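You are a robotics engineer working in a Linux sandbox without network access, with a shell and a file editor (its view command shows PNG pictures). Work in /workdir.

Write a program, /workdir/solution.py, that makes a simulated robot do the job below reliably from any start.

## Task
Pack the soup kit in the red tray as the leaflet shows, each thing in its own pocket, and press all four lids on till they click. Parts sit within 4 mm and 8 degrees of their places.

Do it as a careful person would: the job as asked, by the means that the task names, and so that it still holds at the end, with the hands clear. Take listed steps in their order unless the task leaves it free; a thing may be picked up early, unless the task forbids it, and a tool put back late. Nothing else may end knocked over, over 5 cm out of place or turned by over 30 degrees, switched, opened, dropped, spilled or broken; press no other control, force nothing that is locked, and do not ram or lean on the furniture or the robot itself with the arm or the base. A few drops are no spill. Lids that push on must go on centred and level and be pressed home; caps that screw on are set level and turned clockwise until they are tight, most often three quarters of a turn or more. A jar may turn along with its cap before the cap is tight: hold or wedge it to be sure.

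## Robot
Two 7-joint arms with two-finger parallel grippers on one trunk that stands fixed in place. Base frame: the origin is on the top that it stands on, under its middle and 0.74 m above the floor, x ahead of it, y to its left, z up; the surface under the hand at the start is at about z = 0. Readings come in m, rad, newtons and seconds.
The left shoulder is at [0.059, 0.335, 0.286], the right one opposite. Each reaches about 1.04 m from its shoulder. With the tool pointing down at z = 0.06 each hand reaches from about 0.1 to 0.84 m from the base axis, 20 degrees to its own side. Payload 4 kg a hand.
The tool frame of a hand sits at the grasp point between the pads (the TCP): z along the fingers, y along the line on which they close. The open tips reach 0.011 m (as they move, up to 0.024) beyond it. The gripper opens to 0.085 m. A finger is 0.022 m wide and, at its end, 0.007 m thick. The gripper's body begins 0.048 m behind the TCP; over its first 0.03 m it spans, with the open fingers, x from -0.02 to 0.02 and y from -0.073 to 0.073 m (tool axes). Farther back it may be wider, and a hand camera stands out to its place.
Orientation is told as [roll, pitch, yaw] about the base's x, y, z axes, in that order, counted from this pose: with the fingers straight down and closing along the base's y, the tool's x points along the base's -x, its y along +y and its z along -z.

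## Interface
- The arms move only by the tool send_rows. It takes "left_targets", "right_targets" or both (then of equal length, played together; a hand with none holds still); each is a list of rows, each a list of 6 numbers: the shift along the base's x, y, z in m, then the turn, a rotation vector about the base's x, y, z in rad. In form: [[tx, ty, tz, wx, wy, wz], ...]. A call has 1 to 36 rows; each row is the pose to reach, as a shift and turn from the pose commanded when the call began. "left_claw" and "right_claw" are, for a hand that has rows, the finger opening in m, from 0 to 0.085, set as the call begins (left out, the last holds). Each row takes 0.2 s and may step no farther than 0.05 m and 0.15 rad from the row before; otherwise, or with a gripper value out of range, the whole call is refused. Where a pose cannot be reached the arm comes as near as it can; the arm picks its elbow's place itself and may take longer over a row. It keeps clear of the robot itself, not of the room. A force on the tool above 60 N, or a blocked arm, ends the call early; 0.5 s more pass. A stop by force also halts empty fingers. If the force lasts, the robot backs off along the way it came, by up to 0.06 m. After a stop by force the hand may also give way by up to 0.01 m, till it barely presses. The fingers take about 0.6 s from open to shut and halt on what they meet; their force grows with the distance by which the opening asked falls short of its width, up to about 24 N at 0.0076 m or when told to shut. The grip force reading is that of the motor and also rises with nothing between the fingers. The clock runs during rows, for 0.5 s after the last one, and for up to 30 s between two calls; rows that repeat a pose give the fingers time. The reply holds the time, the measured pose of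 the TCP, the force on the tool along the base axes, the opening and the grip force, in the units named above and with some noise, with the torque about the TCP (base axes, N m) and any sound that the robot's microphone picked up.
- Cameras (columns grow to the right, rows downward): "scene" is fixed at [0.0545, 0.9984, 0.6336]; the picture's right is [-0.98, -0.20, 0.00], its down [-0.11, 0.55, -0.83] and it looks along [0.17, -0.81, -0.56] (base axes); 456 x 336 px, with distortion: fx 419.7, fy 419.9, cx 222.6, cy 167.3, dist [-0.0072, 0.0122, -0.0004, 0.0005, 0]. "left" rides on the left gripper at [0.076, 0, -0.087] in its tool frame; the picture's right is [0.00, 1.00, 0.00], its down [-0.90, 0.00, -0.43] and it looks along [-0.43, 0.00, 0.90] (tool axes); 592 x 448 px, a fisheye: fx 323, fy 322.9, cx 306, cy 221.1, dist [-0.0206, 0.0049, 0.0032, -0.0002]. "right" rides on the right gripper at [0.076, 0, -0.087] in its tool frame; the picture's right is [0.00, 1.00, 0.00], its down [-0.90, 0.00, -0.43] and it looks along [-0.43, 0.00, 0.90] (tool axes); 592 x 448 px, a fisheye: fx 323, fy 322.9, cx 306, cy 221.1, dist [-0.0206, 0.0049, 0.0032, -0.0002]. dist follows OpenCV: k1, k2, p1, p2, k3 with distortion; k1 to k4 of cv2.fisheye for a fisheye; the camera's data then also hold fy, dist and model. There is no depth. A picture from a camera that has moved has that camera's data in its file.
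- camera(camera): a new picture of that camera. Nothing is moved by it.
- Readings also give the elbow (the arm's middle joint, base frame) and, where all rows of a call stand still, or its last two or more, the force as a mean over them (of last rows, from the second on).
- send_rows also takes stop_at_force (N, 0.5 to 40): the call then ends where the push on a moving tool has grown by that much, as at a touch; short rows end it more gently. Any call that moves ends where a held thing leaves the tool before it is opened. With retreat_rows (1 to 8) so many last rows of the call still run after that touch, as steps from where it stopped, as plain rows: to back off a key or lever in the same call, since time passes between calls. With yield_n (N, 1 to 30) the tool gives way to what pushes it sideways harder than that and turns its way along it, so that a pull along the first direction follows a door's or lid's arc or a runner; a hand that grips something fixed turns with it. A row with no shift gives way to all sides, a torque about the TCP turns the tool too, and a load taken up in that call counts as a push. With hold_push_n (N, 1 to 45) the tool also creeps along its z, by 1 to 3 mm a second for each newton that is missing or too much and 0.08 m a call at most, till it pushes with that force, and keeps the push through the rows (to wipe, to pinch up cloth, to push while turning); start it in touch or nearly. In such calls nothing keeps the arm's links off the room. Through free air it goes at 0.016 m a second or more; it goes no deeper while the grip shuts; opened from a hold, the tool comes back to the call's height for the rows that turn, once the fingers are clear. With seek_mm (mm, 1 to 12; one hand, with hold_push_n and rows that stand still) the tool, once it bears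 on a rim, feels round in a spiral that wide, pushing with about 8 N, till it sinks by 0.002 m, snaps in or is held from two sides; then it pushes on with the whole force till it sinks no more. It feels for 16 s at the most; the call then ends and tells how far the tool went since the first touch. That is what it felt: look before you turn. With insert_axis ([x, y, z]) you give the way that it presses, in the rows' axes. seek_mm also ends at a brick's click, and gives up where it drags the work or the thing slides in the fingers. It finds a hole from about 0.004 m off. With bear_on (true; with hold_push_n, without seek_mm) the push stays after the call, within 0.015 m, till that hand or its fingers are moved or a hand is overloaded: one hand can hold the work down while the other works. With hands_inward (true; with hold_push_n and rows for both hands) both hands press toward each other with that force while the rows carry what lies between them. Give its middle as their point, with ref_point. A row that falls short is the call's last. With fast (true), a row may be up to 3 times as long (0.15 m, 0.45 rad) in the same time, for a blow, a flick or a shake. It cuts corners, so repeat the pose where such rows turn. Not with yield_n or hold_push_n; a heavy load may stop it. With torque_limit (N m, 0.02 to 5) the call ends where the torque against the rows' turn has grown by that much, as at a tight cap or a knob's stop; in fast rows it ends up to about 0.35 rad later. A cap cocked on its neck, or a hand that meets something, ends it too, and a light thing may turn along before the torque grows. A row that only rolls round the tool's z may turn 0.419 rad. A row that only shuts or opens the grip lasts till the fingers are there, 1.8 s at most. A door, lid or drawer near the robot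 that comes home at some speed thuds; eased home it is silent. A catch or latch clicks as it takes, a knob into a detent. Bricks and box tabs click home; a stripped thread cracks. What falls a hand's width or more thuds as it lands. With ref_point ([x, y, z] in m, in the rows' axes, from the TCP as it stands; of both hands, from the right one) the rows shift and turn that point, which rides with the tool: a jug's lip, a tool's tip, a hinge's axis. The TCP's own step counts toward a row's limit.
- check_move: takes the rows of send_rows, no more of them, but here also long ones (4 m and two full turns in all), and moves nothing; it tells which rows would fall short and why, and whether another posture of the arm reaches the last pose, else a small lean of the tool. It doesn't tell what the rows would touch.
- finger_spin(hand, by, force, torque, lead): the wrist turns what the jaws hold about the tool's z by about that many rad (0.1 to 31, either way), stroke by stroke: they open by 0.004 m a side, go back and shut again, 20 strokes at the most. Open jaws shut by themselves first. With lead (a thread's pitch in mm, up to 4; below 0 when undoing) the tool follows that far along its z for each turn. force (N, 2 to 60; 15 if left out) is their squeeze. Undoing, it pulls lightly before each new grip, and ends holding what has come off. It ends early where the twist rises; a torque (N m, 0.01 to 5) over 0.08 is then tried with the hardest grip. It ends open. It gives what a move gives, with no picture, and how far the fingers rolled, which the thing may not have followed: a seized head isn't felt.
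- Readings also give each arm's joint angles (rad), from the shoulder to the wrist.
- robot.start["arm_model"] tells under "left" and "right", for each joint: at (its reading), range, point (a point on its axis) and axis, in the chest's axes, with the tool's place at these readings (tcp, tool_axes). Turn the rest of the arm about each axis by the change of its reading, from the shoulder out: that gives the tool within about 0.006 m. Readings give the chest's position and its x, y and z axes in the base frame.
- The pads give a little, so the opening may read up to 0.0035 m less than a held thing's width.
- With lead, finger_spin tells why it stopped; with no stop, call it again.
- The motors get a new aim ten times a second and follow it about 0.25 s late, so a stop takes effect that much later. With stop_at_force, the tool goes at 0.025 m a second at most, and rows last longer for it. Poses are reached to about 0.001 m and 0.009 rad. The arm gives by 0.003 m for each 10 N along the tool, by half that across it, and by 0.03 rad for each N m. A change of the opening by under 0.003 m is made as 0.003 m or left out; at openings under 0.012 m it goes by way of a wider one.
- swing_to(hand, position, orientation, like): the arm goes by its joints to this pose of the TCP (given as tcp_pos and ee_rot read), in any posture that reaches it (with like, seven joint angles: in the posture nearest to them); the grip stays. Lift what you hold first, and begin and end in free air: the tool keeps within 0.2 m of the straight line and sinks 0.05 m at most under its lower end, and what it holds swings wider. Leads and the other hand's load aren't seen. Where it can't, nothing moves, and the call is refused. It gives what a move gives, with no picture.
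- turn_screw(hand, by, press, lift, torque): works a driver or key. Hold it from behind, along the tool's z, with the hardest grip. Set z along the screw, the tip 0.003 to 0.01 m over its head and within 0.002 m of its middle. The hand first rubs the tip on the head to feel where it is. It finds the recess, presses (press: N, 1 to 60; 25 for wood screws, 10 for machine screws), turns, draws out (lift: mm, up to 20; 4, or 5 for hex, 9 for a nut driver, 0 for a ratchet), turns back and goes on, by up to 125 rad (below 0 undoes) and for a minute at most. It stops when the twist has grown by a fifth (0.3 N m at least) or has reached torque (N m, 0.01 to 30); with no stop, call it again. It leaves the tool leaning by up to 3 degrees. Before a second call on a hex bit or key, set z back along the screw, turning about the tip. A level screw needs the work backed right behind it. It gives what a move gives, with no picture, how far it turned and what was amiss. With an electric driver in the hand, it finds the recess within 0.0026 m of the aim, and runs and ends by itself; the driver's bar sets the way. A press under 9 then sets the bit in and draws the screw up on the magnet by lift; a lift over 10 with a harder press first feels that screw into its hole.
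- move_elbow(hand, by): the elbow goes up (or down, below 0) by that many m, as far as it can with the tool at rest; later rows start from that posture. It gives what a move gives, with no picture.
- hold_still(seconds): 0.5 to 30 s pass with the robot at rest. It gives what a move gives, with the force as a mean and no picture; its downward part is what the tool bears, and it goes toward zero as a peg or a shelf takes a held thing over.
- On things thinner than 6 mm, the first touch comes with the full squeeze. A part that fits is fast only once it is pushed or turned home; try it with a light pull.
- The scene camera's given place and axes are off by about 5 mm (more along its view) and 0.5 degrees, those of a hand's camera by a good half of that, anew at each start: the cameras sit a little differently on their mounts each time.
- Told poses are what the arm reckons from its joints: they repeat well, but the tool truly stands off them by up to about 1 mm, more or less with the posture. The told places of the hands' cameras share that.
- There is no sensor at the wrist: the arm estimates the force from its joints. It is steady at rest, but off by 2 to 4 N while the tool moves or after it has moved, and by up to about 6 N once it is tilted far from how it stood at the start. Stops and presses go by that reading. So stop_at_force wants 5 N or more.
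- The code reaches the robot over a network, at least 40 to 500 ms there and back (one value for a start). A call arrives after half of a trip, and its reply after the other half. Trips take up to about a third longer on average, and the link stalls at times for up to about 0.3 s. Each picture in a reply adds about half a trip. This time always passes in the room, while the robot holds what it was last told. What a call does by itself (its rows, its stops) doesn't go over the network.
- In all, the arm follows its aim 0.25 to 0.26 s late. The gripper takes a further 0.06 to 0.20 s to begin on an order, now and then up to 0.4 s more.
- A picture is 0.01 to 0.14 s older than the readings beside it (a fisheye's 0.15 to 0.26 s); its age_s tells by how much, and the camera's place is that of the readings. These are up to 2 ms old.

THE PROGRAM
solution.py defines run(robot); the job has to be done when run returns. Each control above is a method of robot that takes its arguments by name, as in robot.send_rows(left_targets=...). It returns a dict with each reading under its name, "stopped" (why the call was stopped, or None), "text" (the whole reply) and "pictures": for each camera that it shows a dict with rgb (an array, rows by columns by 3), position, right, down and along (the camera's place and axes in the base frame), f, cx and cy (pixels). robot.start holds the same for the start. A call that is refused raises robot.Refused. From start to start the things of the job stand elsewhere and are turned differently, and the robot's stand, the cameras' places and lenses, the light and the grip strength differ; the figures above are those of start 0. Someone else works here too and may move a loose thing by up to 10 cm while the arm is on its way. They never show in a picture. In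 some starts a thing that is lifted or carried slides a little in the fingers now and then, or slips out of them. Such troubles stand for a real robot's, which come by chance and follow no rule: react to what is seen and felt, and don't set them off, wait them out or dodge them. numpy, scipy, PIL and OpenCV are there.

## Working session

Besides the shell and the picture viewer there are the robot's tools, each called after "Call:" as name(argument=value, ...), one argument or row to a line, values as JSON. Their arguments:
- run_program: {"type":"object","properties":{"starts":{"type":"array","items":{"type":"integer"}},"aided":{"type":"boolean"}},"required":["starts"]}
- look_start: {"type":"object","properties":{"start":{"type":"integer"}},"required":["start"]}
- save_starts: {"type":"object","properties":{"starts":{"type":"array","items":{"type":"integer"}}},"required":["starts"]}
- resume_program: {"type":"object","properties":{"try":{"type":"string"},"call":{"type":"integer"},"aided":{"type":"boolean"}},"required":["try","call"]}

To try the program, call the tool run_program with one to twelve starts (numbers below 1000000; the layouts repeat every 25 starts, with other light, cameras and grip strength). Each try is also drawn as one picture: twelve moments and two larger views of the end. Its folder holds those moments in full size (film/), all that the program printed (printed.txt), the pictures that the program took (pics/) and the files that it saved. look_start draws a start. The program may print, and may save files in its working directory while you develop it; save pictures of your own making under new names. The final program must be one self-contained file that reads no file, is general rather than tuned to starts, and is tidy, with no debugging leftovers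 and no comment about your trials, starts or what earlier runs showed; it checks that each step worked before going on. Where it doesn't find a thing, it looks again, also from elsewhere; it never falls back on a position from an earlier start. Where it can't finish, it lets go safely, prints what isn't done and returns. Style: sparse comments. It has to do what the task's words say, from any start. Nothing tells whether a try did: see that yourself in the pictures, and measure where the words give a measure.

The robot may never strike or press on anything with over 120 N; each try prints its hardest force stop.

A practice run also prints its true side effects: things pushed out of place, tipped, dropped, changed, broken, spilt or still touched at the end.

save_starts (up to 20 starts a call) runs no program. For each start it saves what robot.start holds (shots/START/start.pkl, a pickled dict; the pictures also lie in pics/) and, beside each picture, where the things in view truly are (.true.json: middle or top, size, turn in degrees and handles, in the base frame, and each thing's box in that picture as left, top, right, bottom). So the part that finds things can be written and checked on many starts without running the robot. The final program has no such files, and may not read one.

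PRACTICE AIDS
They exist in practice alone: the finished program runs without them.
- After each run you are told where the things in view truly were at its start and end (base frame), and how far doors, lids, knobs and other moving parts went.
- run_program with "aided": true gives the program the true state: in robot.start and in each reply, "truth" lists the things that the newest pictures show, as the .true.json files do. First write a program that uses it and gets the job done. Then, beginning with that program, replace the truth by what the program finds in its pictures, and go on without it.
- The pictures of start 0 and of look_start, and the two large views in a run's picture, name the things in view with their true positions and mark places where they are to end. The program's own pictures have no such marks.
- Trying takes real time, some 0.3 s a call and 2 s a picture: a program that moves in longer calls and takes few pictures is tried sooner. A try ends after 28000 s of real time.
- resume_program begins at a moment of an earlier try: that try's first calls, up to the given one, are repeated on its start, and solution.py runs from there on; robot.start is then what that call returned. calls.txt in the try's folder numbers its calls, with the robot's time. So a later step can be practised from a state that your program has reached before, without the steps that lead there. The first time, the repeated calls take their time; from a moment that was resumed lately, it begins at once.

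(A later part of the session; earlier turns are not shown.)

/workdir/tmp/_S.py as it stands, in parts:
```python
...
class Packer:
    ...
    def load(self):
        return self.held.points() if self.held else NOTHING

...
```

```bash
cd /workdir && ls runs/027_start1 && awk '$1<625' runs/027_start1/log.txt | cut -c1-200 | head -230
```

```text
calls.txt
film
film.png
log.txt
pics
printed.txt
solution.py
texts.txt
   0    0.0  recover
   0    0.0  survey [0. 0. 0.]
   1    1.6   grip 85.0 -> at [430.  456.1 346.1] ax(yaw 0 slant 0) F [ 0.1 -0.3 -0.1] open 85.1 
   2    3.2   grip 85.0 -> at [374.9  35.8 348.8] ax(yaw -0 slant 0) F [-0.2  0.2 -0.1] open 85.1 
  84  152.8     found <tray lid [420.2 -83.8  31.5] tilt 0 yaw -1 s0.56> 
  84  152.8     found <lime [328.2 565.4  13. ] tilt 0 yaw 0 s0.82>  | true small lime [-0.2  0.6  0. ]
  84  152.8     found <egg [549.9 453.9  11.7] tilt 0 yaw 0 s0.80>  | true braised quail egg [ 0.1 -0.9 -0.7]
  84  152.8     found <black ball [157.1 460.5  13. ] tilt 0 yaw 0 s0.75>  | true black soup ball [-1.1  0.5  0. ]
  84  152.8     found <white pot [240.5 208.3  23. ] tilt 0 yaw 0 s0.75>  | true white seasoning pot [-0.5  0.7  0. ]
  84  152.8     found <black ball [148.9 286.6  13. ] tilt 0 yaw 0 s0.72>  | true black soup ball [-1.9  1.4  0. ]
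  84  152.8     found <black ball [224.3 281.7  23. ] tilt 0 yaw 0 s0.69>  | true black soup ball [-1.3  1.3  0. ]
  84  152.8     found <tofu [454.6 472.6  22. ] tilt 0 yaw 62 s0.69>  | true fried tofu piece [ 0.4 -0.6  0. ]
  84  152.8     found <yellow pot [162.2 103.3  13. ] tilt 0 yaw 0 s0.68>  | true yellow seasoning pot [-1.2  0.7  0. ]
  84  152.8     found <tofu [391.3 330.9  22. ] tilt 0 yaw -26 s0.68>  | true fried tofu piece [-0.3  0.1  0. ]
  84  152.8     found <blue pot [150.3 381.5  13. ] tilt 0 yaw 0 s0.63>  | true blue seasoning pot [-0.3  1.5  0. ]
  84  152.8     found <dumpling [480.7 365.7  24. ] tilt 0 yaw 0 s0.62>  | true dumpling [-0.7  0.3  0. ]
  84  152.8     found <dumpling [458.6 422.1  24. ] tilt 0 yaw 0 s0.61>  | true dumpling [-0.6 -0.1  0. ]
  84  152.8     found <white ball [311.1 478.8  23. ] tilt 0 yaw 0 s0.79>  | true white fish ball [-1.1  0.2  0. ]
  84  152.8     found <white ball [313.2 407.   23. ] tilt 0 yaw 0 s0.78>  | true white fish ball [-1.2  0.   0. ]
  84  152.8     found <white ball [311.9 333.7  23. ] tilt 0 yaw 0 s0.76>  | true white fish ball [-0.9  0.3  0. ]
  84  152.8     found <pot lid [252.7 -63.2  14.5] tilt 0 yaw 0 s0.69>  | true pot lid [-0.7 -0.8  0.5]
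  84  152.8     found <pot lid [ 128.1 -225.9    4.5] tilt 0 yaw 0 s0.65> 
  84  152.8     found <pot lid [108.2  -7.6   4.5] tilt 0 yaw 0 s0.54> 
  84  152.8  transfer 0
  84  152.8   plan [<right off [ 0.  0. 20.] pitch 0>, [[240.5 208.3  43. ], ax(yaw 180 slant 0)], True] 
  84  152.8   use right
  87  187.9   grip 53.0 -> at [ 400.  -400.   299.8] ax(yaw 180 slant 0) F [ 0.4  2.5 -2.4] open 53.2 
  91  194.9   locate <white pot [241.1 208.7  23. ] tilt 0 yaw 0 s0.84> | true white seasoning pot [-1.1  0.3  0. ] 
  91  194.9   plan [<right off [ 0.  0. 20.] pitch 0>, [[241.1 208.7  43. ], ax(yaw 180 slant 0)], True] 
  91  194.9   pick <white pot [241.1 208.7  23. ] tilt 0 yaw 0 s0.84> <right off [ 0.  0. 20.] pitch 0> [241.1 208.7  43. ] ax(yaw 180 slant 0)
  92  197.2    grip 53.0 -> at [164.4 208.5 106.2] ax(yaw 180 slant 0) F [ 0.7  2.3 -0.4] open 53.2 
  96  201.7    settle err [-0.1  0.  -0. ] 
  98  202.5    fit in pick <white pot [241.  208.5  23. ] tilt 0 yaw 0 s0.73> moved [-0.  -0.2  0. ] colour 0.06  | true white seasoning pot [-1.   0.5  0. ]
  99  207.5    lower True to [241.1 208.7  43. ] at [241.9 207.8  43. ] ax(yaw 180 slant 0) F [0.1 2.7 0.8] open 53.2 
 100  208.5    settle err [-0.3  0.5  0.4] 
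 101  210.5    grip 0.0 -> at [240.8 209.2  43.6] ax(yaw -180 slant 0) F [-1.   1.8  0. ] open 39.1 
 104  213.5   put_in 0
 108  218.1    track_tray 383.1 171.0 0.07 
 115  226.6     settle err [ 0.8 -0.2  0. ] 
 115  226.6    bring [[430.8 244.9  47.6], ax(yaw -135 slant 0)] 
 116  231.4    lower True to [430.8 244.9  57.6] at [430.3 244.4  57.7] ax(yaw -135 slant 0) F [0.3 1.  0.6] open 39.1 
 122  237.4    settle err [ 0.2  0.4 -0.2] 
 123  239.6    lower True to [430.8 244.9  47.6] at [431.  244.3  47.2] ax(yaw -135 slant 0) F [ 0.1  0.1 -1.1] open 39.1 
 123  239.6    let_go
 124  241.4     grip 45.0 -> at [430.9 244.3  47.3] ax(yaw -135 slant 0) F [ 0.1  0.1 -0.9] open 45.2 
 125  243.8    inspect 0
 131  248.6     track_tray 383.4 171.2 0.13 
 131  248.6     fit in inspect <white pot [431.6 244.9  26.3] tilt 5 yaw 0 s0.88> moved [ 0.3 -0.4  0.3] colour 0.02  | true white seasoning pot [-1.6  0.1 -0.3]
 131  248.6  transfer 1
 131  248.6   plan [<right off [ 0.  0. 20.] pitch 0>, [[162.2 103.3  33. ], ax(yaw -135 slant 0)], True] 
 131  248.6   use right
 132  250.8   grip 53.0 -> at [361.9 175.1  86.2] ax(yaw -135 slant 17) F [ 0.1  1.1 -1.7] open 53.2 
 136  255.3   locate <yellow pot [162.  103.6  13. ] tilt 0 yaw 0 s0.82> | true yellow seasoning pot [-1.   0.4  0. ] 
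 136  255.3   plan [<right off [ 0.  0. 20.] pitch 0>, [[162.  103.6  33. ], ax(yaw -120 slant 0)], True] 
 136  255.3   pick <yellow pot [162.  103.6  13. ] tilt 0 yaw 0 s0.82> <right off [ 0.  0. 20.] pitch 0> [162.  103.6  33. ] ax(yaw -120 slant 0)
 137  257.2    grip 53.0 -> at [124.7  37.6  96.3] ax(yaw -120 slant 0) F [ 0.4  0.9 -2.7] open 53.2 
 142  263.1    settle err [-0.2 -0.3 -0.7] 
 144  263.9    fit in pick <yellow pot [162.  103.4  13. ] tilt 0 yaw 0 s0.80> moved [-0.1 -0.1  0. ] colour 0.08  | true yellow seasoning pot [-1.   0.6  0. ]
 146  270.8    lower True to [162.  103.6  33. ] at [162.3 103.5  33.1] ax(yaw -120 slant 0) F [1.1 1.9 0.8] open 53.2 
 146  270.8    settle err [ 0.3 -0.1  0.1] 
 147  272.8    grip 0.0 -> at [162.3 103.6  33.3] ax(yaw -120 slant 0) F [1.  1.8 1. ] open 40.5 
 150  276.0   put_in 1
 153  279.9    track_tray 383.1 170.9 0.11 
 155  283.2     settle err [ 0.  -0.3 -0.2] 
 155  283.2    bring [[431.2 187.2  47.3], ax(yaw -135 slant 0)] 
 156  287.8    lower True to [431.2 187.2  57.3] at [431.4 187.7  57.5] ax(yaw -135 slant 0) F [ 0.6  1.5 -0.5] open 40.5 
 162  293.9    settle err [ 0.6 -0.2  0.1] 
 163  296.1    lower True to [431.2 187.2  47.3] at [430.6 187.8  47.4] ax(yaw -135 slant 0) F [ 0.1 -0.7 -1.4] open 40.5 
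 163  296.1    let_go
 164  297.9     grip 45.0 -> at [430.7 187.7  47.4] ax(yaw -135 slant 0) F [ 0.2  0.1 -1.3] open 44.8 
 165  300.3    inspect 1
 172  308.9     track_tray 383.2 170.9 0.10 
 172  308.9     fit in inspect <yellow pot [431.6 187.3  26.4] tilt 3 yaw 0 s0.86> moved [0.4 0.2 0.4] colour 0.12  | true yellow seasoning pot [-1.6  0.7 -0.4]
 172  308.9  transfer 2
 172  308.9   plan [<right off [ 0.  0. 20.] pitch 24>, [[158.1 379.4  31.3], ax(yaw 165 slant 24)], False] 
 172  308.9   use right
 173  312.8   grip 53.0 -> at [346.3 164.9  87.1] ax(yaw -165 slant 34) F [1.1 2.7 0. ] open 52.8 
 178  323.1   locate <blue pot [151.5 382.4  13. ] tilt 0 yaw 0 s0.80> | true blue seasoning pot [-1.5  0.6  0. ] 
 178  323.1   plan [<right off [ 0.  0. 20.] pitch 24>, [[159.4 380.3  31.3], ax(yaw 165 slant 24)], False] 
 178  323.1   pick <blue pot [151.5 382.4  13. ] tilt 0 yaw 0 s0.80> <right off [ 0.  0. 20.] pitch 24> [159.4 380.3  31.3] ax(yaw 165 slant 24)
 179  326.8    grip 53.0 -> at [196.5 336.2  84.9] ax(yaw -45 slant 17) F [ 1.2 -0.4 -1.3] open 52.8 
 181  333.6    settle err [ 0.2 -0.1  0.9] 
 183  334.4    fit in pick <blue pot [152.5 389.3  13. ] tilt 0 yaw 0 s-0.20> moved [1.  6.9 0. ] colour 0.50  | true blue seasoning pot [-13.5  21.7   0. ]
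 183  334.4  PRINT Trouble: the blue pot has moved
 183  334.4  recover
 184  336.2  survey [-12.1  17.6   0. ]
 187  344.8   grip 85.0 -> at [329.8 539.8 300. ] ax(yaw -90 slant 6) F [-1.3  0.4 -2.1] open 85.1 
 188  346.8   grip 85.0 -> at [ 399.5 -400.3  299.7] ax(yaw 180 slant 0) F [ 0.7  2.3 -2.2] open 84.7 
 222  421.0     found <tray lid [419.9 -83.4  31.5] tilt 0 yaw -1 s0.59> 
 222  421.0     found <lime [328.1 565.5  13. ] tilt 0 yaw 0 s0.83>  | true small lime [-0.1  0.5  0. ]
 222  421.0     found <egg [550.1 453.8  11.7] tilt 0 yaw 0 s0.81>  | true braised quail egg [-0.1 -0.8 -0.7]
 222  421.0     found <black ball [156.9 460.4  13. ] tilt 0 yaw 0 s0.75>  | true black soup ball [-0.9  0.6  0. ]
 222  421.0     found <black ball [148.7 286.7  13. ] tilt 0 yaw 0 s0.73>  | true black soup ball [-1.7  1.3  0. ]
 222  421.0     found <tofu [391.  331.1  22. ] tilt 0 yaw -25 s0.70>  | true fried tofu piece [-0.  -0.1  0. ]
 222  421.0     found <black ball [224.  281.9  23. ] tilt 0 yaw 0 s0.69>  | true black soup ball [-1.   1.1  0. ]
 222  421.0     found <dumpling [458.7 422.6  24. ] tilt 0 yaw 0 s0.68>  | true dumpling [-0.7 -0.6  0. ]
 222  421.0     found <tofu [455.1 471.9  22. ] tilt 0 yaw -26 s0.67>  | true fried tofu piece [-0.1  0.1 -0. ]
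 222  421.0     found <dumpling [480.5 366.1  24. ] tilt 0 yaw 0 s0.62>  | true dumpling [-0.5 -0.1  0. ]
 222  421.0     found <blue pot [139.6 409.7  13. ] tilt 0 yaw 0 s0.60>  | true blue seasoning pot [-0.6  1.3  0. ]
 222  421.0     found <white ball [313.  406.8  23. ] tilt 0 yaw 0 s0.81>  | true white fish ball [-1.   0.2  0. ]
 222  421.0     found <white ball [311.  478.8  23. ] tilt 0 yaw 0 s0.80>  | true white fish ball [-1.   0.2  0. ]
 222  421.0     found <white ball [311.7 333.7  23. ] tilt 0 yaw 0 s0.77>  | true white fish ball [-0.7  0.3  0. ]
 222  421.0     found <pot lid [252.2 -64.6  14.5] tilt 0 yaw 0 s0.69>  | true pot lid [-0.2  0.6  0.5]
 222  421.0     found <pot lid [ 127.7 -225.7    4.5] tilt 0 yaw 0 s0.60> 
 222  421.0     found <pot lid [106.5  -9.6   4.5] tilt 0 yaw 0 s0.47> 
 222  421.0  transfer 2
 222  421.0   plan [<left off [ 0.  0. 20.] pitch 34>, [[147.5 417.6  29.6], ax(yaw -135 slant 34)], False] cpu 6.5
 222  421.0   use left
 223  453.1   grip 53.0 -> at [318.  385.6 217.2] ax(yaw -90 slant 14) F [-0.2  2.1 -0.4] open 53.2 
 229  466.1   locate <blue pot [140.1 410.8  13. ] tilt 0 yaw 0 s0.77> | true blue seasoning pot [-1.1  0.2  0. ] 
 229  466.1   plan [<left off [ 0.  0. 20.] pitch 34>, [[149.7 416.4  29.6], ax(yaw -150 slant 34)], False] cpu 4.0
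 229  466.1   pick <blue pot [140.1 410.8  13. ] tilt 0 yaw 0 s0.77> <left off [ 0.  0. 20.] pitch 34> [149.7 416.4  29.6] ax(yaw -150 slant 34)
 230  471.9    grip 53.0 -> at [140.1 474.4  85.1] ax(yaw 90 slant 17) F [ 1.1 -0.5 -1. ] open 53.2 
 233  480.0    settle err [-0.  -0.2 -0.2] 
 235  480.8    fit in pick <blue pot [138.9 410.9  13. ] tilt 0 yaw 0 s0.71> moved [-1.2  0.1  0. ] colour 0.23  | true blue seasoning pot [0.1 0.1 0. ]
 237  488.2    lower True to [149.7 416.4  29.6] at [149.5 416.9  29.9] ax(yaw -150 slant 34) F [0.4 0.8 1. ] open 53.2 
 237  488.2    settle err [-0.2  0.5  0.3] 
 238  490.4    grip 0.0 -> at [149.7 417.   29.4] ax(yaw -149 slant 34) F [1.6 2.  1.7] open 40.9 
 241  493.6   set_aside <blue pot [140.1 410.8  13. ] tilt 0 yaw 0 s0.77>
 244  499.4     settle err [-0.1  0.2 -0.5] 
 244  499.4    bring [[390.  415.8  40.3], ax(yaw -150 slant 34)] 
 246  506.2    lower True to [390.  415.8  40.3] at [389.9 415.7  40. ] ax(yaw -150 slant 34) F [-1.1  1.1  2.3] open 40.9 
 246  506.2    let_go
 247  508.0     grip 45.0 -> at [389.9 415.8  40.4] ax(yaw -150 slant 34) F [-1.4  1.7  1.4] open 45.2 
 248  510.8  transfer 2
 248  510.8   plan [<left off [ 0.  0. 20.] pitch 0>, [[380. 410.  44.], ax(yaw -150 slant 0)], True] 
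 248  510.8   use left
 249  513.5   grip 53.0 -> at [390.1 416.1  86.8] ax(yaw -150 slant 34) F [-1.9  0.6 -0.5] open 53.2 
 252  516.4   locate <blue pot [380.6 409.4  23. ] tilt 0 yaw 0 s0.78> | true blue seasoning pot [-0.6 -0.4  0. ] 
 252  516.4   plan [<left off [ 0.  0. 20.] pitch 0>, [[380.6 409.4  43. ], ax(yaw -150 slant 0)], True] 
 252  516.4   pick <blue pot [380.6 409.4  23. ] tilt 0 yaw 0 s0.78> <left off [ 0.  0. 20.] pitch 0> [380.6 409.4  43. ] ax(yaw -150 slant 0)
 253  519.0    grip 53.0 -> at [313.8 371.3 106.7] ax(yaw -150 slant 0) F [ 1.1  2.6 -0.6] open 53.2 
 254  520.5    settle err [0.3 0.2 0.2] 
 256  521.3    fit in pick <blue pot [380.8 409.6  23. ] tilt 0 yaw 0 s0.78> moved [0.2 0.2 0. ] colour 0.07  | true blue seasoning pot [-0.8 -0.6  0. ]
 257  526.5    lower True to [380.6 409.4  43. ] at [380.4 409.6  42.7] ax(yaw -150 slant 0) F [-0.3  1.6  0.1] open 53.2 
 257  526.5    settle err [-0.2  0.2 -0.3] 
 258  528.5    grip 0.0 -> at [380.6 409.8  43.1] ax(yaw -150 slant 0) F [-1.1  1.4  0.1] open 40.5 
 261  531.5   put_in 2
 264  536.7    track_tray 382.9 172.5 0.14 
 265  538.8     settle err [-0.2  0.3 -0.2] 
 265  538.8    bring [[431.1 130.7  47.1], ax(yaw -150 slant 0)] 
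 266  543.4    lower True to [431.1 130.7  57.1] at [431.4 130.5  57.2] ax(yaw -150 slant 0) F [-1.9  1.   0.5] open 40.5 
 266  543.4    settle err [ 0.3 -0.2  0.1] 
 267  545.6    lower True to [431.1 130.7  47.1] at [431.3 130.7  47.2] ax(yaw -150 slant 0) F [0.2 0.8 1.7] open 40.5 
 267  545.6    let_go
 268  547.6     grip 45.0 -> at [431.2 130.7  47.2] ax(yaw -150 slant 0) F [-0.6  0.   1.4] open 45.2 
 269  550.0    inspect 2
 276  559.0     track_tray 382.6 172.2 0.15 
 276  559.0     fit in inspect <blue pot [431.2 130.7  26. ] tilt 1 yaw 0 s0.88> moved [0.5 0.4 0. ] colour 0.17  | true blue seasoning pot [-1.2 -0.7 -0. ]
 276  559.0  transfer 3
 276  559.0   plan [<left off [ 3.   0.  19.4] pitch 0>, [[252.2 -67.6  33.9], ax(yaw -90 slant 0)], True] 
 276  559.0   use left
 277  561.7   grip 58.0 -> at [434.  124.7  94.7] ax(yaw -60 slant 0) F [-1.5 -0.3 -0.4] open 58.3 
 280  565.6   locate <pot lid [252.5 -64.2  14.5] tilt 0 yaw 0 s0.70> | true pot lid [-0.5  0.2  0.5] 
 280  565.6   plan [<left off [ 3.   0.  19.4] pitch 0>, [[252.5 -67.2  33.9], ax(yaw -90 slant 0)], True] 
 280  565.6   pick <pot lid [252.5 -64.2  14.5] tilt 0 yaw 0 s0.70> <left off [ 3.   0.  19.4] pitch 0> [252.5 -67.2  33.9] ax(yaw -90 slant 0)
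 281  567.8    grip 58.0 -> at [ 252.2 -140.7   97.1] ax(yaw -90 slant 0) F [-1.4  0.5  0.9] open 58.3 
 282  569.2    settle err [ 0.3 -0.2  0.9] 
 284  570.0    fit in pick <pot lid [252.9 -62.8  14.5] tilt 0 yaw 0 s0.74> moved [0.4 1.4 0. ] colour 0.00  | true pot lid [-0.9 -1.2  0.5]
 286  576.9    lower True to [252.5 -67.2  33.9] at [252.3 -67.5  33.5] ax(yaw -90 slant 0) F [-0.5  0.5  0.8] open 58.3 
 286  576.9    settle err [-0.2 -0.3 -0.4] 
 287  578.7    grip 0.0 -> at [252.5 -67.3  33.4] ax(yaw -90 slant 0) F [-0.6  0.5  0.8] open 45.6 
 290  581.7   press_on 3
 293  586.6    fit in aim <white pot [430.3 245.4  26. ] tilt 0 yaw 0 s0.90> moved [-0.1 -1.   0. ] colour 0.07  | true white seasoning pot [-0.3 -0.4 -0. ]
 294  588.5     settle err [ 0.3  0.3 -0. ] 
 294  588.5    bring [[428.2 243.2  55.9], ax(yaw -135 slant 0)] 
 295  591.3    lower True to [428.2 243.2  65.9] at [428.2 243.1  65.6] ax(yaw -135 slant 0) F [-0.4 -0.1  0.8] open 45.6 
 296  592.3    settle err [-0.1 -0.2 -0.3] 
 297  594.5    lower True to [428.2 243.2  58.9] at [427.8 242.8  59.3] ax(yaw -135 slant 0) F [-2.8  1.3  0. ] open 45.6 
 300  598.5    HEARD snap
 300  598.5    let_go
 301  601.2     grip 50.0 -> at [428.9 243.5  54.9] ax(yaw -135 slant 0) F [-1.3  1.7  1.1] open 50.3 
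 302  603.2  transfer 4
 302  603.2   plan [<left off [-3.   0.  22.2] pitch 12>, [[114.   -9.6  25.6], ax(yaw 180 slant 12)], False] cpu 4.8
 302  603.2   use left
 303  609.9   grip 58.0 -> at [427.7 243.5  76.1] ax(yaw -135 slant 0) F [-2.1  0.4 -2.2] open 58.7 
 308  624.4   locate <pot lid [107.   -7.6   4.5] tilt 0 yaw 0 s0.42> | true pot lid [-1.   0.6  0.5] 
 308  624.4   plan [<left off [-3.   0.  22.2] pitch 12>, [[114.6  -7.6  25.6], ax(yaw 180 slant 12)], False] cpu 2.3
 308  624.4   pick <pot lid [107.   -7.6   4.5] tilt 0 yaw 0 s0.42> <left off [-3.   0.  22.2] pitch 12> [114.6  -7.6  25.6] ax(yaw 180 slant 12)
 309  628.4    grip 58.0 -> at [160.5 -63.4  87.6] ax(yaw -45 slant 0) F [-1.7  1.3 -0.9] open 58.7 
 314  643.2    settle err [ 0.2 -0.3 -0.6] 
 316  644.0    fit in pick <pot lid [107.7  -7.    4.5] tilt 0 yaw 0 s0.46> moved [0.6 0.5 0. ] colour 0.00  | true pot lid [-1.7  0.   0.5]
 318  651.6    lower True to [114.6  -7.6  25.6] at [114.5  -7.5  24.9] ax(yaw 180 slant 12) F [-2.8  0.6  1.7] open 58.7 
 318  651.6    settle err [-0.1  0.1 -0.7] 
 319  653.6    grip 0.0 -> at [114.6  -7.6  25. ] ax(yaw 180 slant 12) F [-2.9  0.7  1.7] open 45.6 
 322  656.8   set_aside <pot lid [107.   -7.6   4.5] tilt 0 yaw 0 s0.42>
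 328  665.0     settle err [-0.1 -0.4  0.2] 
 328  665.0    bring [[296.5   6.3  35.2], ax(yaw 150 slant 12)] 
 330  671.8    lower True to [296.5   6.3  35.2] at [296.5   6.7  35.3] ax(yaw 150 slant 12) F [-1.3  0.6  0.6] open 45.6 
 330  671.8    let_go
 331  673.6     grip 50.0 -> at [296.4   6.8  35.3] ax(yaw 150 slant 12) F [-0.6  0.4  1. ] open 50.3 
 332  676.6  transfer 4
 332  676.6   plan [<left off [ 0.   0.  19.4] pitch 0>, [[290.   10.   34.1], ax(yaw 150 slant 0)], True] 
 332  676.6   use left
 333  679.1   grip 58.0 -> at [296.3   7.3  86.1] ax(yaw 150 slant 12) F [-2.3  0.1 -1. ] open 58.3 
 336  681.4   locate <pot lid [290.2  10.8  14.5] tilt 0 yaw 0 s0.73> 
 336  681.4   plan [<left off [ 0.   0.  19.4] pitch 0>, [[290.2  10.8  33.9], ax(yaw 135 slant 0)], True] 
 336  681.4   pick <pot lid [290.2  10.8  14.5] tilt 0 yaw 0 s0.73> <left off [ 0.   0.  19.4] pitch 0> [290.2  10.8  33.9] ax(yaw 135 slant 0)
 337  683.6    grip 58.0 -> at [224.7  48.2  97.2] ax(yaw 150 slant 0) F [-0.5  2.4 -1.5] open 58.3 
 338  685.2    settle err [-0.2 -0.3 -0. ] 
 340  686.0    fit in pick <pot lid [290.4  10.3  14.5] tilt 0 yaw 0 s0.70> moved [ 0.2 -0.5  0. ] colour 0.00 
 341  691.9    lower True to [290.2  10.8  33.9] at [289.6  10.5  33.4] ax(yaw 135 slant 0) F [-1.3  1.5  2.4] open 58.3 
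 341  691.9    settle err [-0.6 -0.3 -0.5] 
 342  693.9    grip 0.0 -> at [289.7  10.5  33.4] ax(yaw 135 slant 0) F [-1.3  1.5  2.3] open 45.6 
 345  696.9   press_on 4
 348  701.5    fit in aim <yellow pot [431.4 188.   26. ] tilt 0 yaw 0 s0.91> moved [ 0.8 -0.3  0. ] colour 0.10  | true yellow seasoning pot [-0.4 -0.  -0. ]
 349  703.4     settle err [ 0.   0.3 -0.3] 
 349  703.4    bring [[431.3 188.1  55.9], ax(yaw 150 slant 0)] 
 350  706.2    lower True to [431.3 188.1  65.9] at [431.1 188.4  66.1] ax(yaw 150 slant 0) F [-1.2  0.9  1.1] open 45.6 
 352  708.2    settle err [ 0.1 -0.2  0.1] 
 353  710.6    lower True to [431.3 188.1  58.9] at [431.3 188.1  58.5] ax(yaw 150 slant 0) F [-1.6 -0.1  0.7] open 45.6 
 356  714.6    HEARD snap
 356  714.6    let_go
 357  717.3     grip 50.0 -> at [432.1 187.6  55.8] ax(yaw 150 slant 0) F [-1.7  1.2  0. ] open 50.3 
 358  719.3  transfer 5
 358  719.3   plan [<left off [ 0.   0.  19.4] pitch 0>, [[ 127.7 -225.7   23.9], ax(yaw -165 slant 0)], True] 
 358  719.3   use left
 359  722.3   grip 58.0 -> at [430.4 188.7  74.5] ax(yaw 150 slant 0) F [-0.9  0.7 -2.2] open 58.3 
 363  728.4   locate <pot lid [ 127.5 -224.7    4.5] tilt 0 yaw 0 s0.45> 
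 363  728.4   plan [<left off [ 0.   0.  19.4] pitch 0>, [[ 127.5 -224.7   23.9], ax(yaw -165 slant 0)], True] 
 363  728.4   pick <pot lid [ 127.5 -224.7    4.5] tilt 0 yaw 0 s0.45> <left off [ 0.   0.  19.4] pitch 0> [ 127.5 -224.7   23.9] ax(yaw -165 slant 0)
 364  731.2    grip 58.0 -> at [  61.7 -187.    87.8] ax(yaw 150 slant 0) F [0.6 0.4 0.7] open 58.3 
 368  738.2    settle err [ 0.   0.3 -0.2] 
 370  739.0    fit in pick <pot lid [ 128.7 -224.2    4.5] tilt 0 yaw 0 s0.69> moved [1.2 0.5 0. ] colour 0.00 
 372  746.6    lower True to [ 127.5 -224.7   23.9] at [ 127.4 -224.4   24.6] ax(yaw -165 slant 0) F [0.3 2.  1.6] open 58.3 
 373  747.6    settle err [ 0.4  0.1 -0.2] 
 374  749.6    grip 0.0 -> at [ 127.9 -224.6   23.6] ax(yaw -165 slant 1) F [-0.7  0.2 -1. ] open 45.6 
 377  752.9   press_on 5
 380  758.9    fit in aim <blue pot [431.7 130.6  26. ] tilt 0 yaw 0 s0.93> moved [1.  0.3 0. ] colour 0.10  | true blue seasoning pot [-0.7 -0.6 -0. ]
 384  765.4     settle err [ 0.4  0.1 -0.1] 
```

View /workdir/runs/027_start1/film.png

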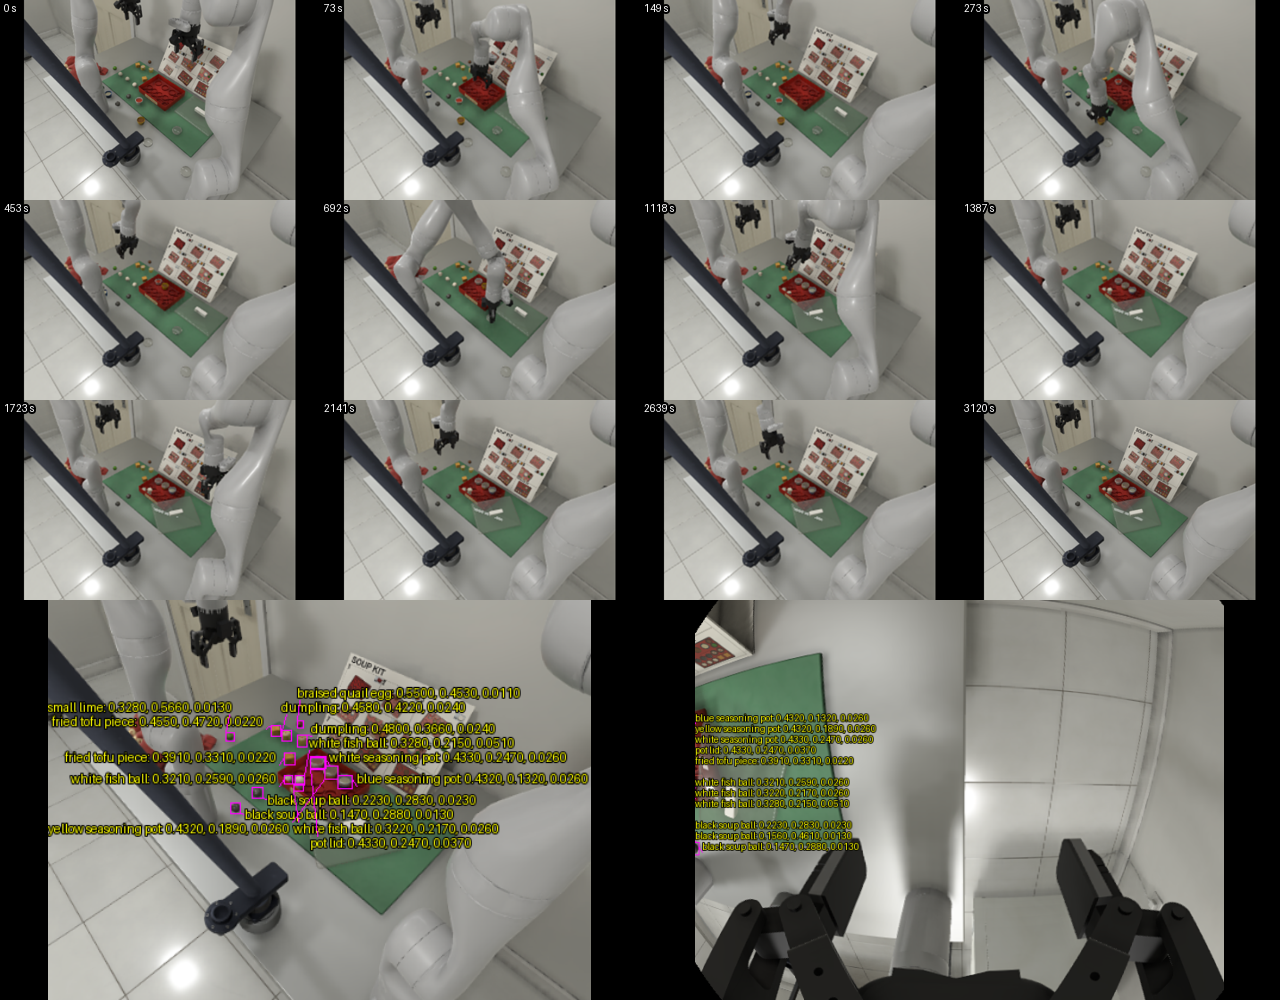

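```bash
cd /workdir && awk '$1>=384 && $1<625' runs/027_start1/log.txt | grep -v "found <\(lime\|egg\|black\|tofu\|dump\)" | cut -c1-190; head -c 1500 runs/027_start1/texts.txt; cut -d' ' -f3- runs/027_start1/texts.txt | sed 's/[-0-9.]\+/#/g' | sort | uniq -c | sort -rn | cut -c1-400 | head -20
```

```text
 384  765.4     settle err [ 0.4  0.1 -0.1] 
 384  765.4    bring [[432.  130.5  56.1], ax(yaw 150 slant 0)] 
 385  768.2    lower True to [432.  130.5  66.1] at [432.  130.3  65.5] ax(yaw 150 slant 0) F [-1.7 -1.2  1.8] open 45.6 
 386  769.2    settle err [ 0.  -0.3  0.4] 
 387  771.6    lower True to [432.  130.5  59.1] at [431.8 130.   59.2] ax(yaw 150 slant 0) F [-0.9  1.4  0.7] open 45.6 
 390  775.7    HEARD snap
 390  775.7    let_go
 391  778.3     grip 50.0 -> at [431.9 130.5  54.9] ax(yaw 150 slant 0) F [-2.  -0.8 -0.1] open 50.3 
 392  780.3  transfer 6
 392  780.3   plan [<right off [-6.  0. 15.] pitch 0>, [[313.6 333.7  39. ], ax(yaw 180 slant 15)], True] cpu 5.5
 392  780.3   use right
 396  794.9   grip 38.0 -> at [ 400.3 -399.9  299.9] ax(yaw -180 slant 0) F [ 0.6  0.  -2.5] open 38.0 
 399  801.3   locate <white ball [311.9 332.9  23. ] tilt 0 yaw 0 s0.64> | true white fish ball [-0.9  1.1  0. ] 
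 399  801.3   plan [<right off [-6.  0. 15.] pitch 0>, [[313.8 332.9  39. ], ax(yaw 180 slant 15)], True] cpu 2.9
 399  801.3   pick <white ball [311.9 332.9  23. ] tilt 0 yaw 0 s0.64> <right off [-6.  0. 15.] pitch 0> [313.8 332.9  39. ] ax(yaw 180 slant 15)
 400  806.0    grip 38.0 -> at [235.1 333.2 105.8] ax(yaw 180 slant 0) F [ 1.4  0.  -0.5] open 38.0 
 403  809.5    settle err [ 0.1 -0.5 -0. ] 
 405  810.3    fit in pick <white ball [312.3 332.8  23. ] tilt 0 yaw 0 s0.66> moved [ 0.4 -0.   0. ] colour 0.02  | true white fish ball [-1.3  1.2  0. ]
 407  817.1    lower True to [313.8 332.9  39. ] at [313.1 333.1  39.3] ax(yaw 180 slant 15) F [ 0.9 -0.6 -1.3] open 38.0 
 408  818.1    settle err [0.6 0.5 0.2] 
 409  820.1    grip 0.0 -> at [314.4 333.4  39.4] ax(yaw -180 slant 15) F [ 1.2 -1.  -1.1] open 26.8 
 412  823.1   put_in 6
 415  827.1    track_tray 384.2 171.2 0.01 
 419  831.9     settle err [-0.3  0.2  0.6] 
 419  831.9    bring [[328.9 250.5  46.2], ax(yaw 135 slant 0)] 
 420  836.3    lower True to [328.9 250.5  56.2] at [329.4 250.1  55.8] ax(yaw 135 slant 0) F [-0.1  0.5 -0.5] open 26.8 
 421  837.5    settle err [0.  0.4 0.1] 
 422  839.7    lower True to [328.9 250.5  46.2] at [329.2 250.9  45.7] ax(yaw 135 slant 0) F [ 1.1 -0.3 -1.1] open 26.8 
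 422  839.7    let_go
 423  841.5     grip 30.0 -> at [329.2 250.9  45.8] ax(yaw 135 slant 0) F [ 1.1 -0.3 -1. ] open 30.4 
 424  844.1    inspect 6
 430  848.9     track_tray 384.0 171.4 -0.07 
 430  848.9     fit in inspect <white ball [322.9 256.8  28.8] tilt 0 yaw -0 s0.71> moved [-1.2  1.4  2.8] colour 0.02  | true white fish ball [-2.9  1.2 -2.8]
 430  848.9  transfer 7
 430  848.9   plan [<right off [-3.  0. 15.] pitch 0>, [[312.1 406.3  38.3], ax(yaw -150 slant 15)], True] 
 430  848.9   use right
 431  852.9   grip 38.0 -> at [319.  259.6  94.1] ax(yaw 135 slant 0) F [ 0.8 -0.1 -1.3] open 38.4 
 435  859.3   locate <white ball [313.6 406.2  23. ] tilt 0 yaw 0 s0.67> | true white fish ball [-1.6  0.8  0. ] 
 435  859.3   plan [<right off [-3.  0. 15.] pitch 0>, [[312.9 405.5  38.3], ax(yaw -135 slant 15)], True] 
 435  859.3   pick <white ball [313.6 406.2  23. ] tilt 0 yaw 0 s0.67> <right off [-3.  0. 15.] pitch 0> [312.9 405.5  38.3] ax(yaw -135 slant 15)
 436  862.1    grip 38.0 -> at [259.3 353.1 105.9] ax(yaw -135 slant 0) F [-0.5  0.5 -2.5] open 38.4 
 437  863.5    settle err [ 0.2 -0.2  0.2] 
 439  864.3    fit in pick <white ball [314. 406.  23.] tilt 0 yaw 0 s0.69> moved [ 0.4 -0.2  0. ] colour 0.00  | true white fish ball [-2.  1.  0.]
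 441  871.1    lower True to [312.9 405.5  38.3] at [312.7 405.3  39.6] ax(yaw -135 slant 16) F [ 1.8  1.8 -0.2] open 38.4 
 442  872.1    settle err [ 0.   0.2 -0.5] 
 443  873.9    grip 0.0 -> at [313.  405.7  37.9] ax(yaw -135 slant 15) F [1.8 0.6 0.3] open 26.0 
 446  877.0   put_in 7
 449  881.9    track_tray 384.0 171.3 0.02 
 450  883.6     settle err [-0.   0.3 -0.9] 
 450  883.6    bring [[326.7 211.7  46.2], ax(yaw 150 slant 0)] 
 451  887.9    lower True to [326.7 211.7  56.2] at [326.  211.7  56.6] ax(yaw 150 slant 0) F [1.1 2.7 0.8] open 26.0 
 454  890.9    settle err [0.2 0.1 0. ] 
 455  893.1    lower True to [326.7 211.7  46.2] at [326.9 211.9  45.9] ax(yaw 150 slant 0) F [0.5 1.6 0.5] open 26.0 
 455  893.1    let_go
 456  894.9     grip 30.0 -> at [326.9 212.   46. ] ax(yaw 150 slant 0) F [0.6 1.7 0.5] open 29.6 
 457  897.5    inspect 7
 463  902.2     track_tray 383.9 171.2 0.00 
 463  902.2     fit in inspect <white ball [324.1 214.6  30.4] tilt 0 yaw 0 s0.74> moved [0.3 1.4 4.4] colour 0.00  | true white fish ball [-2.1  1.4 -4.4]
 463  902.2  transfer 7
 463  902.2   plan [<right off [-3.  0. 17.] pitch 0>, [[326.7 213.1  47.4], ax(yaw 150 slant 0)], True] 
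 463  902.2   use right
 464  906.0   grip 38.0 -> at [318.2 217.9  94. ] ax(yaw 150 slant 1) F [ 0.3  1.2 -1.9] open 38.4 
 467  908.3   locate <white ball [325.4 214.7  26. ] tilt 0 yaw 0 s0.75> | true white fish ball [-3.4  1.3 -0. ] 
 467  908.3  PRINT Trouble: the white ball is out of reach
 467  908.3  recover
 468  920.2  survey [  4.6 -28.5   0. ]
 470  927.0   grip 85.0 -> at [330.2 540.  299.4] ax(yaw -90 slant 6) F [-0.7  0.1  0.3] open 85.1 
 471  929.0   grip 85.0 -> at [ 399.5 -400.1  299.8] ax(yaw 180 slant 0) F [ 1.4 -0.3 -2.2] open 85.1 
 505 1003.6     found <tray lid [419.8 -83.5  31.5] tilt 0 yaw -0 s0.58> 
 505 1003.6     found <white ball [310.9 478.8  23. ] tilt 0 yaw 0 s0.78>  | true white fish ball [-0.9  0.2  0. ]
 505 1003.6     found <white ball [420.4 -58.2  34. ] tilt 0 yaw 0 s0.33> 
 505 1003.6  transfer 7
 505 1003.6   plan [<right off [ 3.  0. 15.] pitch 0>, [[420.4 -55.2  49. ], ax(yaw 90 slant 0)], True] cpu 8.6
 505 1003.6   use right
 508 1039.6   grip 38.0 -> at [ 400.  -400.2  300.4] ax(yaw 180 slant 0) F [ 1.3  1.  -2.7] open 38.4 
 511 1044.4   locate <white ball [421.1 -59.9  34. ] tilt 0 yaw 0 s0.27> 
 511 1044.4   plan [<right off [-3.  0. 15.] pitch 0>, [[421.1 -62.9  49. ], ax(yaw 90 slant 0)], True] cpu 2.9
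 511 1044.4   pick <white ball [421.1 -59.9  34. ] tilt 0 yaw 0 s0.27> <right off [-3.  0. 15.] pitch 0> [421.1 -62.9  49. ] ax(yaw 90 slant 0)
 512 1049.1    grip 38.0 -> at [420.1  18.3 116.7] ax(yaw 90 slant 0) F [ 1.8  0.2 -1.2] open 38.4 
 513 1050.5    settle err [ 0.2 -0.   0.3] 
 515 1051.3    fit in pick <white ball [421.3 -58.3  34. ] tilt 0 yaw 0 s0.28> moved [0.2 1.5 0. ] colour 0.06 
 516 1056.1    lower True to [421.1 -62.9  49. ] at [421.2 -63.3  49. ] ax(yaw 90 slant 0) F [ 1.   0.5 -2. ] open 38.4 
 517 1057.1    settle err [ 0.2 -0.3  0.1] 
 518 1059.2    grip 0.0 -> at [421.3 -63.2  49.1] ax(yaw 90 slant 0) F [ 2.6  1.2 -1.5] open 22.0 
 521 1062.0   put_in 7
 524 1067.3  PRINT Trouble: the tray has moved
 524 1067.3  recover
 524 1067.3   set_aside <white ball [421.1 -59.9  34. ] tilt 0 yaw 0 s0.27>
 526 1071.9     settle err [0.2 0.1 0.1] 
 526 1071.9    bring [[293.    8.3  39.1], ax(yaw 150 slant 0)] 
 529 1075.8    lower False to [293.    8.3  39.1] at [292.9   8.7  87. ] ax(yaw 150 slant 0) F [-0.8  0.  -0.8] open 22.4 
 529 1075.8    let_go
 530 1077.6     grip 30.0 -> at [292.5   8.3  87. ] ax(yaw 150 slant 0) F [ 0.2  0.6 -2.2] open 30.4 
 532 1081.2  survey [ 4.6 28.5  0. ]
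 534 1086.3   grip 85.0 -> at [329.7 540.3 299.9] ax(yaw -90 slant 6) F [-1.4  0.5 -0.6] open 85.1 
 535 1088.3   grip 85.0 -> at [ 399.4 -400.1  300.3] ax(yaw -180 slant 0) F [ 0.7  3.  -1.6] open 85.1 
 569 1161.8     found <white ball [311.  478.9  23. ] tilt 0 yaw 0 s0.80>  | true white fish ball [-1.   0.1  0. ]
 569 1161.8  transfer 7
 569 1161.8   plan [<left off [ 0.  0. 15.] pitch 0>, [[312.  482.6  37.5], ax(yaw -105 slant 15)], True] cpu 2.1
 569 1161.8   use left
 570 1183.4   grip 38.0 -> at [334.8 396.5 216.8] ax(yaw -90 slant 14) F [-1.   2.6 -0.4] open 38.0 
 573 1186.7   locate <white ball [310.6 478.7  23. ] tilt 0 yaw 0 s0.64> | true white fish ball [-0.6  0.3  0. ] 
 573 1186.7   plan [<left off [ 0.  0. 15.] pitch 0>, [[314.  476.8  37.5], ax(yaw -30 slant 15)], True] 
 573 1186.7   pick <white ball [310.6 478.7  23. ] tilt 0 yaw 0 s0.64> <left off [ 0.  0. 15.] pitch 0> [314.  476.8  37.5] ax(yaw -30 slant 15)
 574 1189.9    grip 38.0 -> at [348.9 413.2 105.9] ax(yaw -60 slant 0) F [-1.3 -0.2  0.5] open 38.0 
 576 1193.3    settle err [0.1 0.1 0.4] 
 578 1194.1    fit in pick <white ball [310.8 478.   23. ] tilt 0 yaw 0 s0.68> moved [ 0.2 -0.7  0. ] colour 0.01  | true white fish ball [-0.8  1.   0. ]
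 580 1201.1    lower True to [314.  476.8  37.5] at [315.1 477.1  37.9] ax(yaw -30 slant 15) F [-1.6  0.   0.3] open 38.0 
 581 1202.1    settle err [ 0.  -0.6 -0.5] 
 582 1203.9    grip 0.0 -> at [313.4 476.9  36.9] ax(yaw -30 slant 15) F [-1.4 -0.2 -1.1] open 28.3 
 585 1206.9   put_in 7
 589 1214.1    track_tray 384.3 173.7 0.14 
 598 1224.2     settle err [-0.  -0.4  0.8] 
 598 1224.2    bring [[324.5 215.8  46.2], ax(yaw -150 slant 0)] 
 600 1229.1    lower False to [324.5 215.8  56.2] at [325.5 215.9  65.5] ax(yaw -150 slant 0) F [-1.4  0.1  3. ] open 28.3 
 602 1231.9    lower False to [324.5 215.8  46.2] at [325.3 215.8  65.4] ax(yaw -150 slant 0) F [0.5 1.3 3.8] open 28.3 
 602 1231.9    let_go
 603 1233.5     grip 30.0 -> at [324.8 215.9  65.2] ax(yaw -150 slant 0) F [-0.4  1.3 -1.1] open 30.0 
 604 1235.5    inspect 7
 611 1245.5     track_tray 384.2 173.2 0.16 
 611 1245.5     fit in inspect <white ball [325.8 214.3  30.7] tilt 0 yaw 0 s0.41> moved [ 1.8 -0.8  4.7] colour 0.04  | true white fish ball [-3.8  2.7 -4.7]
 611 1245.5  transfer 7
 611 1245.5   plan [<right off [-3.  0. 17.] pitch 0>, [[328.4 212.8  47.7], ax(yaw 150 slant 0)], True] cpu 3.3
 611 1245.5   use right
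 615 1257.8   grip 38.0 -> at [ 399.9 -399.9  300. ] ax(yaw -180 slant 0) F [-1.5  3.4 -1.6] open 37.6 
 618 1263.6   locate <white ball [326.9 216.7  26. ] tilt 0 yaw 0 s0.47> | true white fish ball [-4.9  0.3 -0. ] 
 618 1263.6  PRINT Trouble: the white ball is out of reach
 618 1263.6  recover
 619 1270.7  survey [-12.1 -17.6   0. ]
 621 1277.9   grip 85.0 -> at [330.3 540.2 300.2] ax(yaw -90 slant 6) F [ 0.7 -1.5 -0.9] open 85.1 
 622 1279.9   grip 85.0 -> at [ 399.7 -400.1  300. ] ax(yaw -180 slant 0) F [-0.7  2.2 -2.7] open 85.1 
1 send_rows ["left joints allow a turn about the tool's z of: [5.934, -1.222]"]
2 send_rows ["right joints allow a turn about the tool's z of: [6.109, -0.873]"]
4 send_rows ["left joints allow a turn about the tool's z of: [4.014, -2.094]"]
7 send_rows ["right joints allow a turn about the tool's z of: [0.873, -6.283]"]
10 send_rows ["right joints allow a turn about the tool's z of: [0.349, -6.283]"]
13 send_rows ["right joints allow a turn about the tool's z of: [0.349, -6.283]"]
16 send_rows ["right joints allow a turn about the tool's z of: [4.363, -3.142]"]
19 send_rows ["right joints allow a turn about the tool's z of: [3.84, -2.443]"]
22 send_rows ["right joints allow a turn about the tool's z of: [4.887, -1.571]"]
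25 send_rows ["right joints allow a turn about the tool's z of: [5.76, -1.396]"]
28 send_rows ["right joints allow a turn about the tool's z of: [5.411, -1.222]"]
31 send_rows ["right joints allow a turn about the tool's z of: [4.189, -2.967]"]
34 send_rows ["right joints allow a turn about the tool's z of: [3.84, -2.967]"]
37 send_rows ["right joints allow a turn about the tool's z of: [2.618, -4.712]"]
40 send_rows ["right joints allow a turn about the tool's z of: [2.793, -4.363]"]
43 send_rows ["right joints allow a turn about the tool's z of: [0.873, -6.109]"]
46 send_rows ["right joints allow a turn about the tool's z of: [0.873, -5.934]"]
50 send_rows ["left joints allow a turn about the tool's z of: [6.283, -2.094]"]
53 send_rows ["left joints allow a    340 ["left joints allow a turn about the tool's z of: [#, #]"]
    318 ["right joints allow a turn about the tool's z of: [#, #]"]
     29 ['left hand out of reach, approached as far as the arm can: row #']
      8 ['right hand out of reach, approached as far as the arm can: row #']
      4 ["left joints allow a turn about the tool's z of: [#, #]", "stopped in row # (left hand): the force on the tool changed by as much as was asked; the commanded pose now lies on the row's line, as far along as the tool got"]
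      3 ["right joints allow a turn about the tool's z of: [#, #]", "stopped in row # (right hand): the force on the tool changed by as much as was asked; the commanded pose now lies on the row's line, as far along as the tool got"]
      3 ["left joints allow a turn about the tool's z of: [#, #]", 'heard: snap']
```

```bash
cd /workdir && python3 - <<'EOF'
import json,glob,collections
D=collections.defaultdict(collections.Counter)
for f in glob.glob('/workdir/shots/*/pics/*scene.true.json'):
    for t in json.load(open(f))['things']:
        if t['tilt']==0: D[t['name']][tuple(t['size'])]+=1
for k,v in D.items(): print(k,v.most_common(5))
EOF
ls runs/027_start1/pics | head -5; ls runs/027_start1/pics | wc -l;  ls runs/027_start1/pics/*.png | sed 's/.*\///' | sort -n | awk -F_ '$1>60 && $1<135' | tr '\n' ' '; grep -n camera runs/027_start1/calls.txt | awk -F: '$1>395 && $1<470' | head -30
```

```text
black soup ball [((0.028, 0.028, 0.026), 83)]
white fish ball [((0.028, 0.028, 0.026), 84)]
fried tofu piece [((0.03, 0.03, 0.024), 51)]
dumpling [((0.03, 0.03, 0.028), 47)]
braised quail egg [((0.024, 0.024, 0.023), 18)]
white seasoning pot [((0.041, 0.041, 0.026), 28)]
yellow seasoning pot [((0.041, 0.041, 0.026), 24)]
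blue seasoning pot [((0.041, 0.041, 0.026), 26)]
pot lid [((0.046, 0.046, 0.009), 24)]
small lime [((0.028, 0.028, 0.026), 20)]
000_left.json
000_left.png
000_right.json
000_right.png
000_scene.json
624
061_left.png 065_left.png 069_left.png 072_left.png 076_left.png 079_left.png 083_left.png 086_left.png 090_left.png 093_left.png 097_left.png 100_left.png 109_right.png 116_right.png 123_right.png 127_right.png 399:399 801.4 s camera
405:405 810.4 s camera
412:412 823.2 s camera
415:415 827.2 s camera
427:427 846.5 s camera
430:430 849.0 s camera
435:435 859.4 s camera
439:439 864.4 s camera
446:446 877.0 s camera
449:449 882.0 s camera
460:460 899.8 s camera
463:463 902.3 s camera
467:467 908.4 s camera
```

```bash
cd /workdir && cat runs/027_start1/pics/109_right.json; echo; ls runs/027_start1/pics/*.png | sed 's/.*\///' | sort -n | tr '\n' ' ' | cut -c1-2400; cat tmp/data.py
```

```text
{"position": [0.2414, 0.2085, 0.1927], "right": [-0.0025, -1.0, 0.0018], "down": [-0.903, 0.003, 0.4297], "along": [-0.4297, -0.0005, -0.903], "f": 323.0, "cx": 306.0, "cy": 221.1, "fy": 322.9, "dist": [-0.0206, 0.0049, 0.0032, -0.0002], "model": "fisheye", "age_s": 0.196}
000_left.png 000_right.png 000_scene.png 006_left.png 010_right.png 013_right.png 017_right.png 021_right.png 024_right.png 028_right.png 032_right.png 035_right.png 039_right.png 042_right.png 046_right.png 049_right.png 053_right.png 056_right.png 061_left.png 065_left.png 069_left.png 072_left.png 076_left.png 079_left.png 083_left.png 086_left.png 090_left.png 093_left.png 097_left.png 100_left.png 109_right.png 116_right.png 123_right.png 127_right.png 150_right.png 153_right.png 158_right.png 167_right.png 174_right.png 177_right.png 193_right.png 198_right.png 205_right.png 210_right.png 219_left.png 222_right.png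 226_right.png 229_right.png 232_right.png 236_right.png 239_right.png 244_left.png 247_left.png 250_left.png 253_left.png 261_left.png 268_left.png 274_left.png 286_left.png 290_left.png 295_left.png 299_left.png 307_left.png 311_left.png 316_left.png 320_left.png 326_left.png 329_left.png 346_left.png 354_left.png 361_left.png 375_left.png 379_left.png 385_left.png 388_left.png 404_left.png 411_left.png 418_left.png 421_left.png 441_right.png 448_right.png 455_right.png 458_right.png 470_right.png 473_right.png 479_right.png 483_right.png 490_right.png 493_right.png 505_right.png 508_right.png 512_right.png 519_left.png 522_right.png 525_right.png 529_right.png 532_right.png 535_right.png 538_right.png 542_left.png 545_left.png 549_left.png 552_left.png 558_right.png 562_right.png 569_right.png 572_right.png 586_left.png 589_right.png 592_right.png 595_right.png 599_right.png 602_right.png 605_right.png 609_left.png 612_left.png 615_left.png 618_left.png 623_left.png 628_left.png 635_left.png 639_left.png 657_left.png 661_left.png 669_right.png 676_left.png 679_right.png 682_right.png 685_right.png 688_right.png 691_right.png 695_right.png 699_left.png 702_left.png 705_left.png 708_left.png 717_left.png 720_right.png 723_right.png 726_right.png 729_right.png 732_right.png 735_right.png 739_left.png 742_left.png 746_left.png 749_left.png 757_left.png 760_right.png 763_right.png 766_right.png 769_right.png 772_right.png 776_right.png 780_left.png 783_left.png 786_left.png 789_left.png 797_left.png 800_right.png 803_right.png 806_right.png 810_right.png 813_right.png 816_right.png 820_left.png 823_left.png 826_left.png 829_left.png 837_left.png 841_right.png 844_right.png 847_right.png 850_right.png 853_right.png 856_right.png 860_left.png 863
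import glob,json,numpy as np,cv2
def pics(run):
    out=[]
    for f in sorted(glob.glob(run+'/pics/*.json')):
        if 'true' in f: continue
        n,c=f.split('/')[-1][:-5].split('_')
        d=json.load(open(f));d['rgb']=cv2.imread(f[:-5]+'.png')[:,:,::-1].copy()
        out.append((int(n),c,d))
    return sorted(out,key=lambda t:t[0])
def sheet(ims,cols,f,scale=1):
    ims=[cv2.resize(i,None,fx=scale,fy=scale,interpolation=cv2.INTER_AREA if scale<1 else cv2.INTER_CUBIC) for i in ims]
    h=max(i.shape[0] for i in ims);w=max(i.shape[1] for i in ims)
    ims=[np.pad(i,((0,h-i.shape[0]),(0,w-i.shape[1]),(0,0))) for i in ims]
    while len(ims)%cols: ims.append(ims[0]*0)
    cv2.imwrite(f,np.vstack([np.hstack(ims[i:i+cols]) for i in range(0,len(ims),cols)])[:,:,::-1])
```

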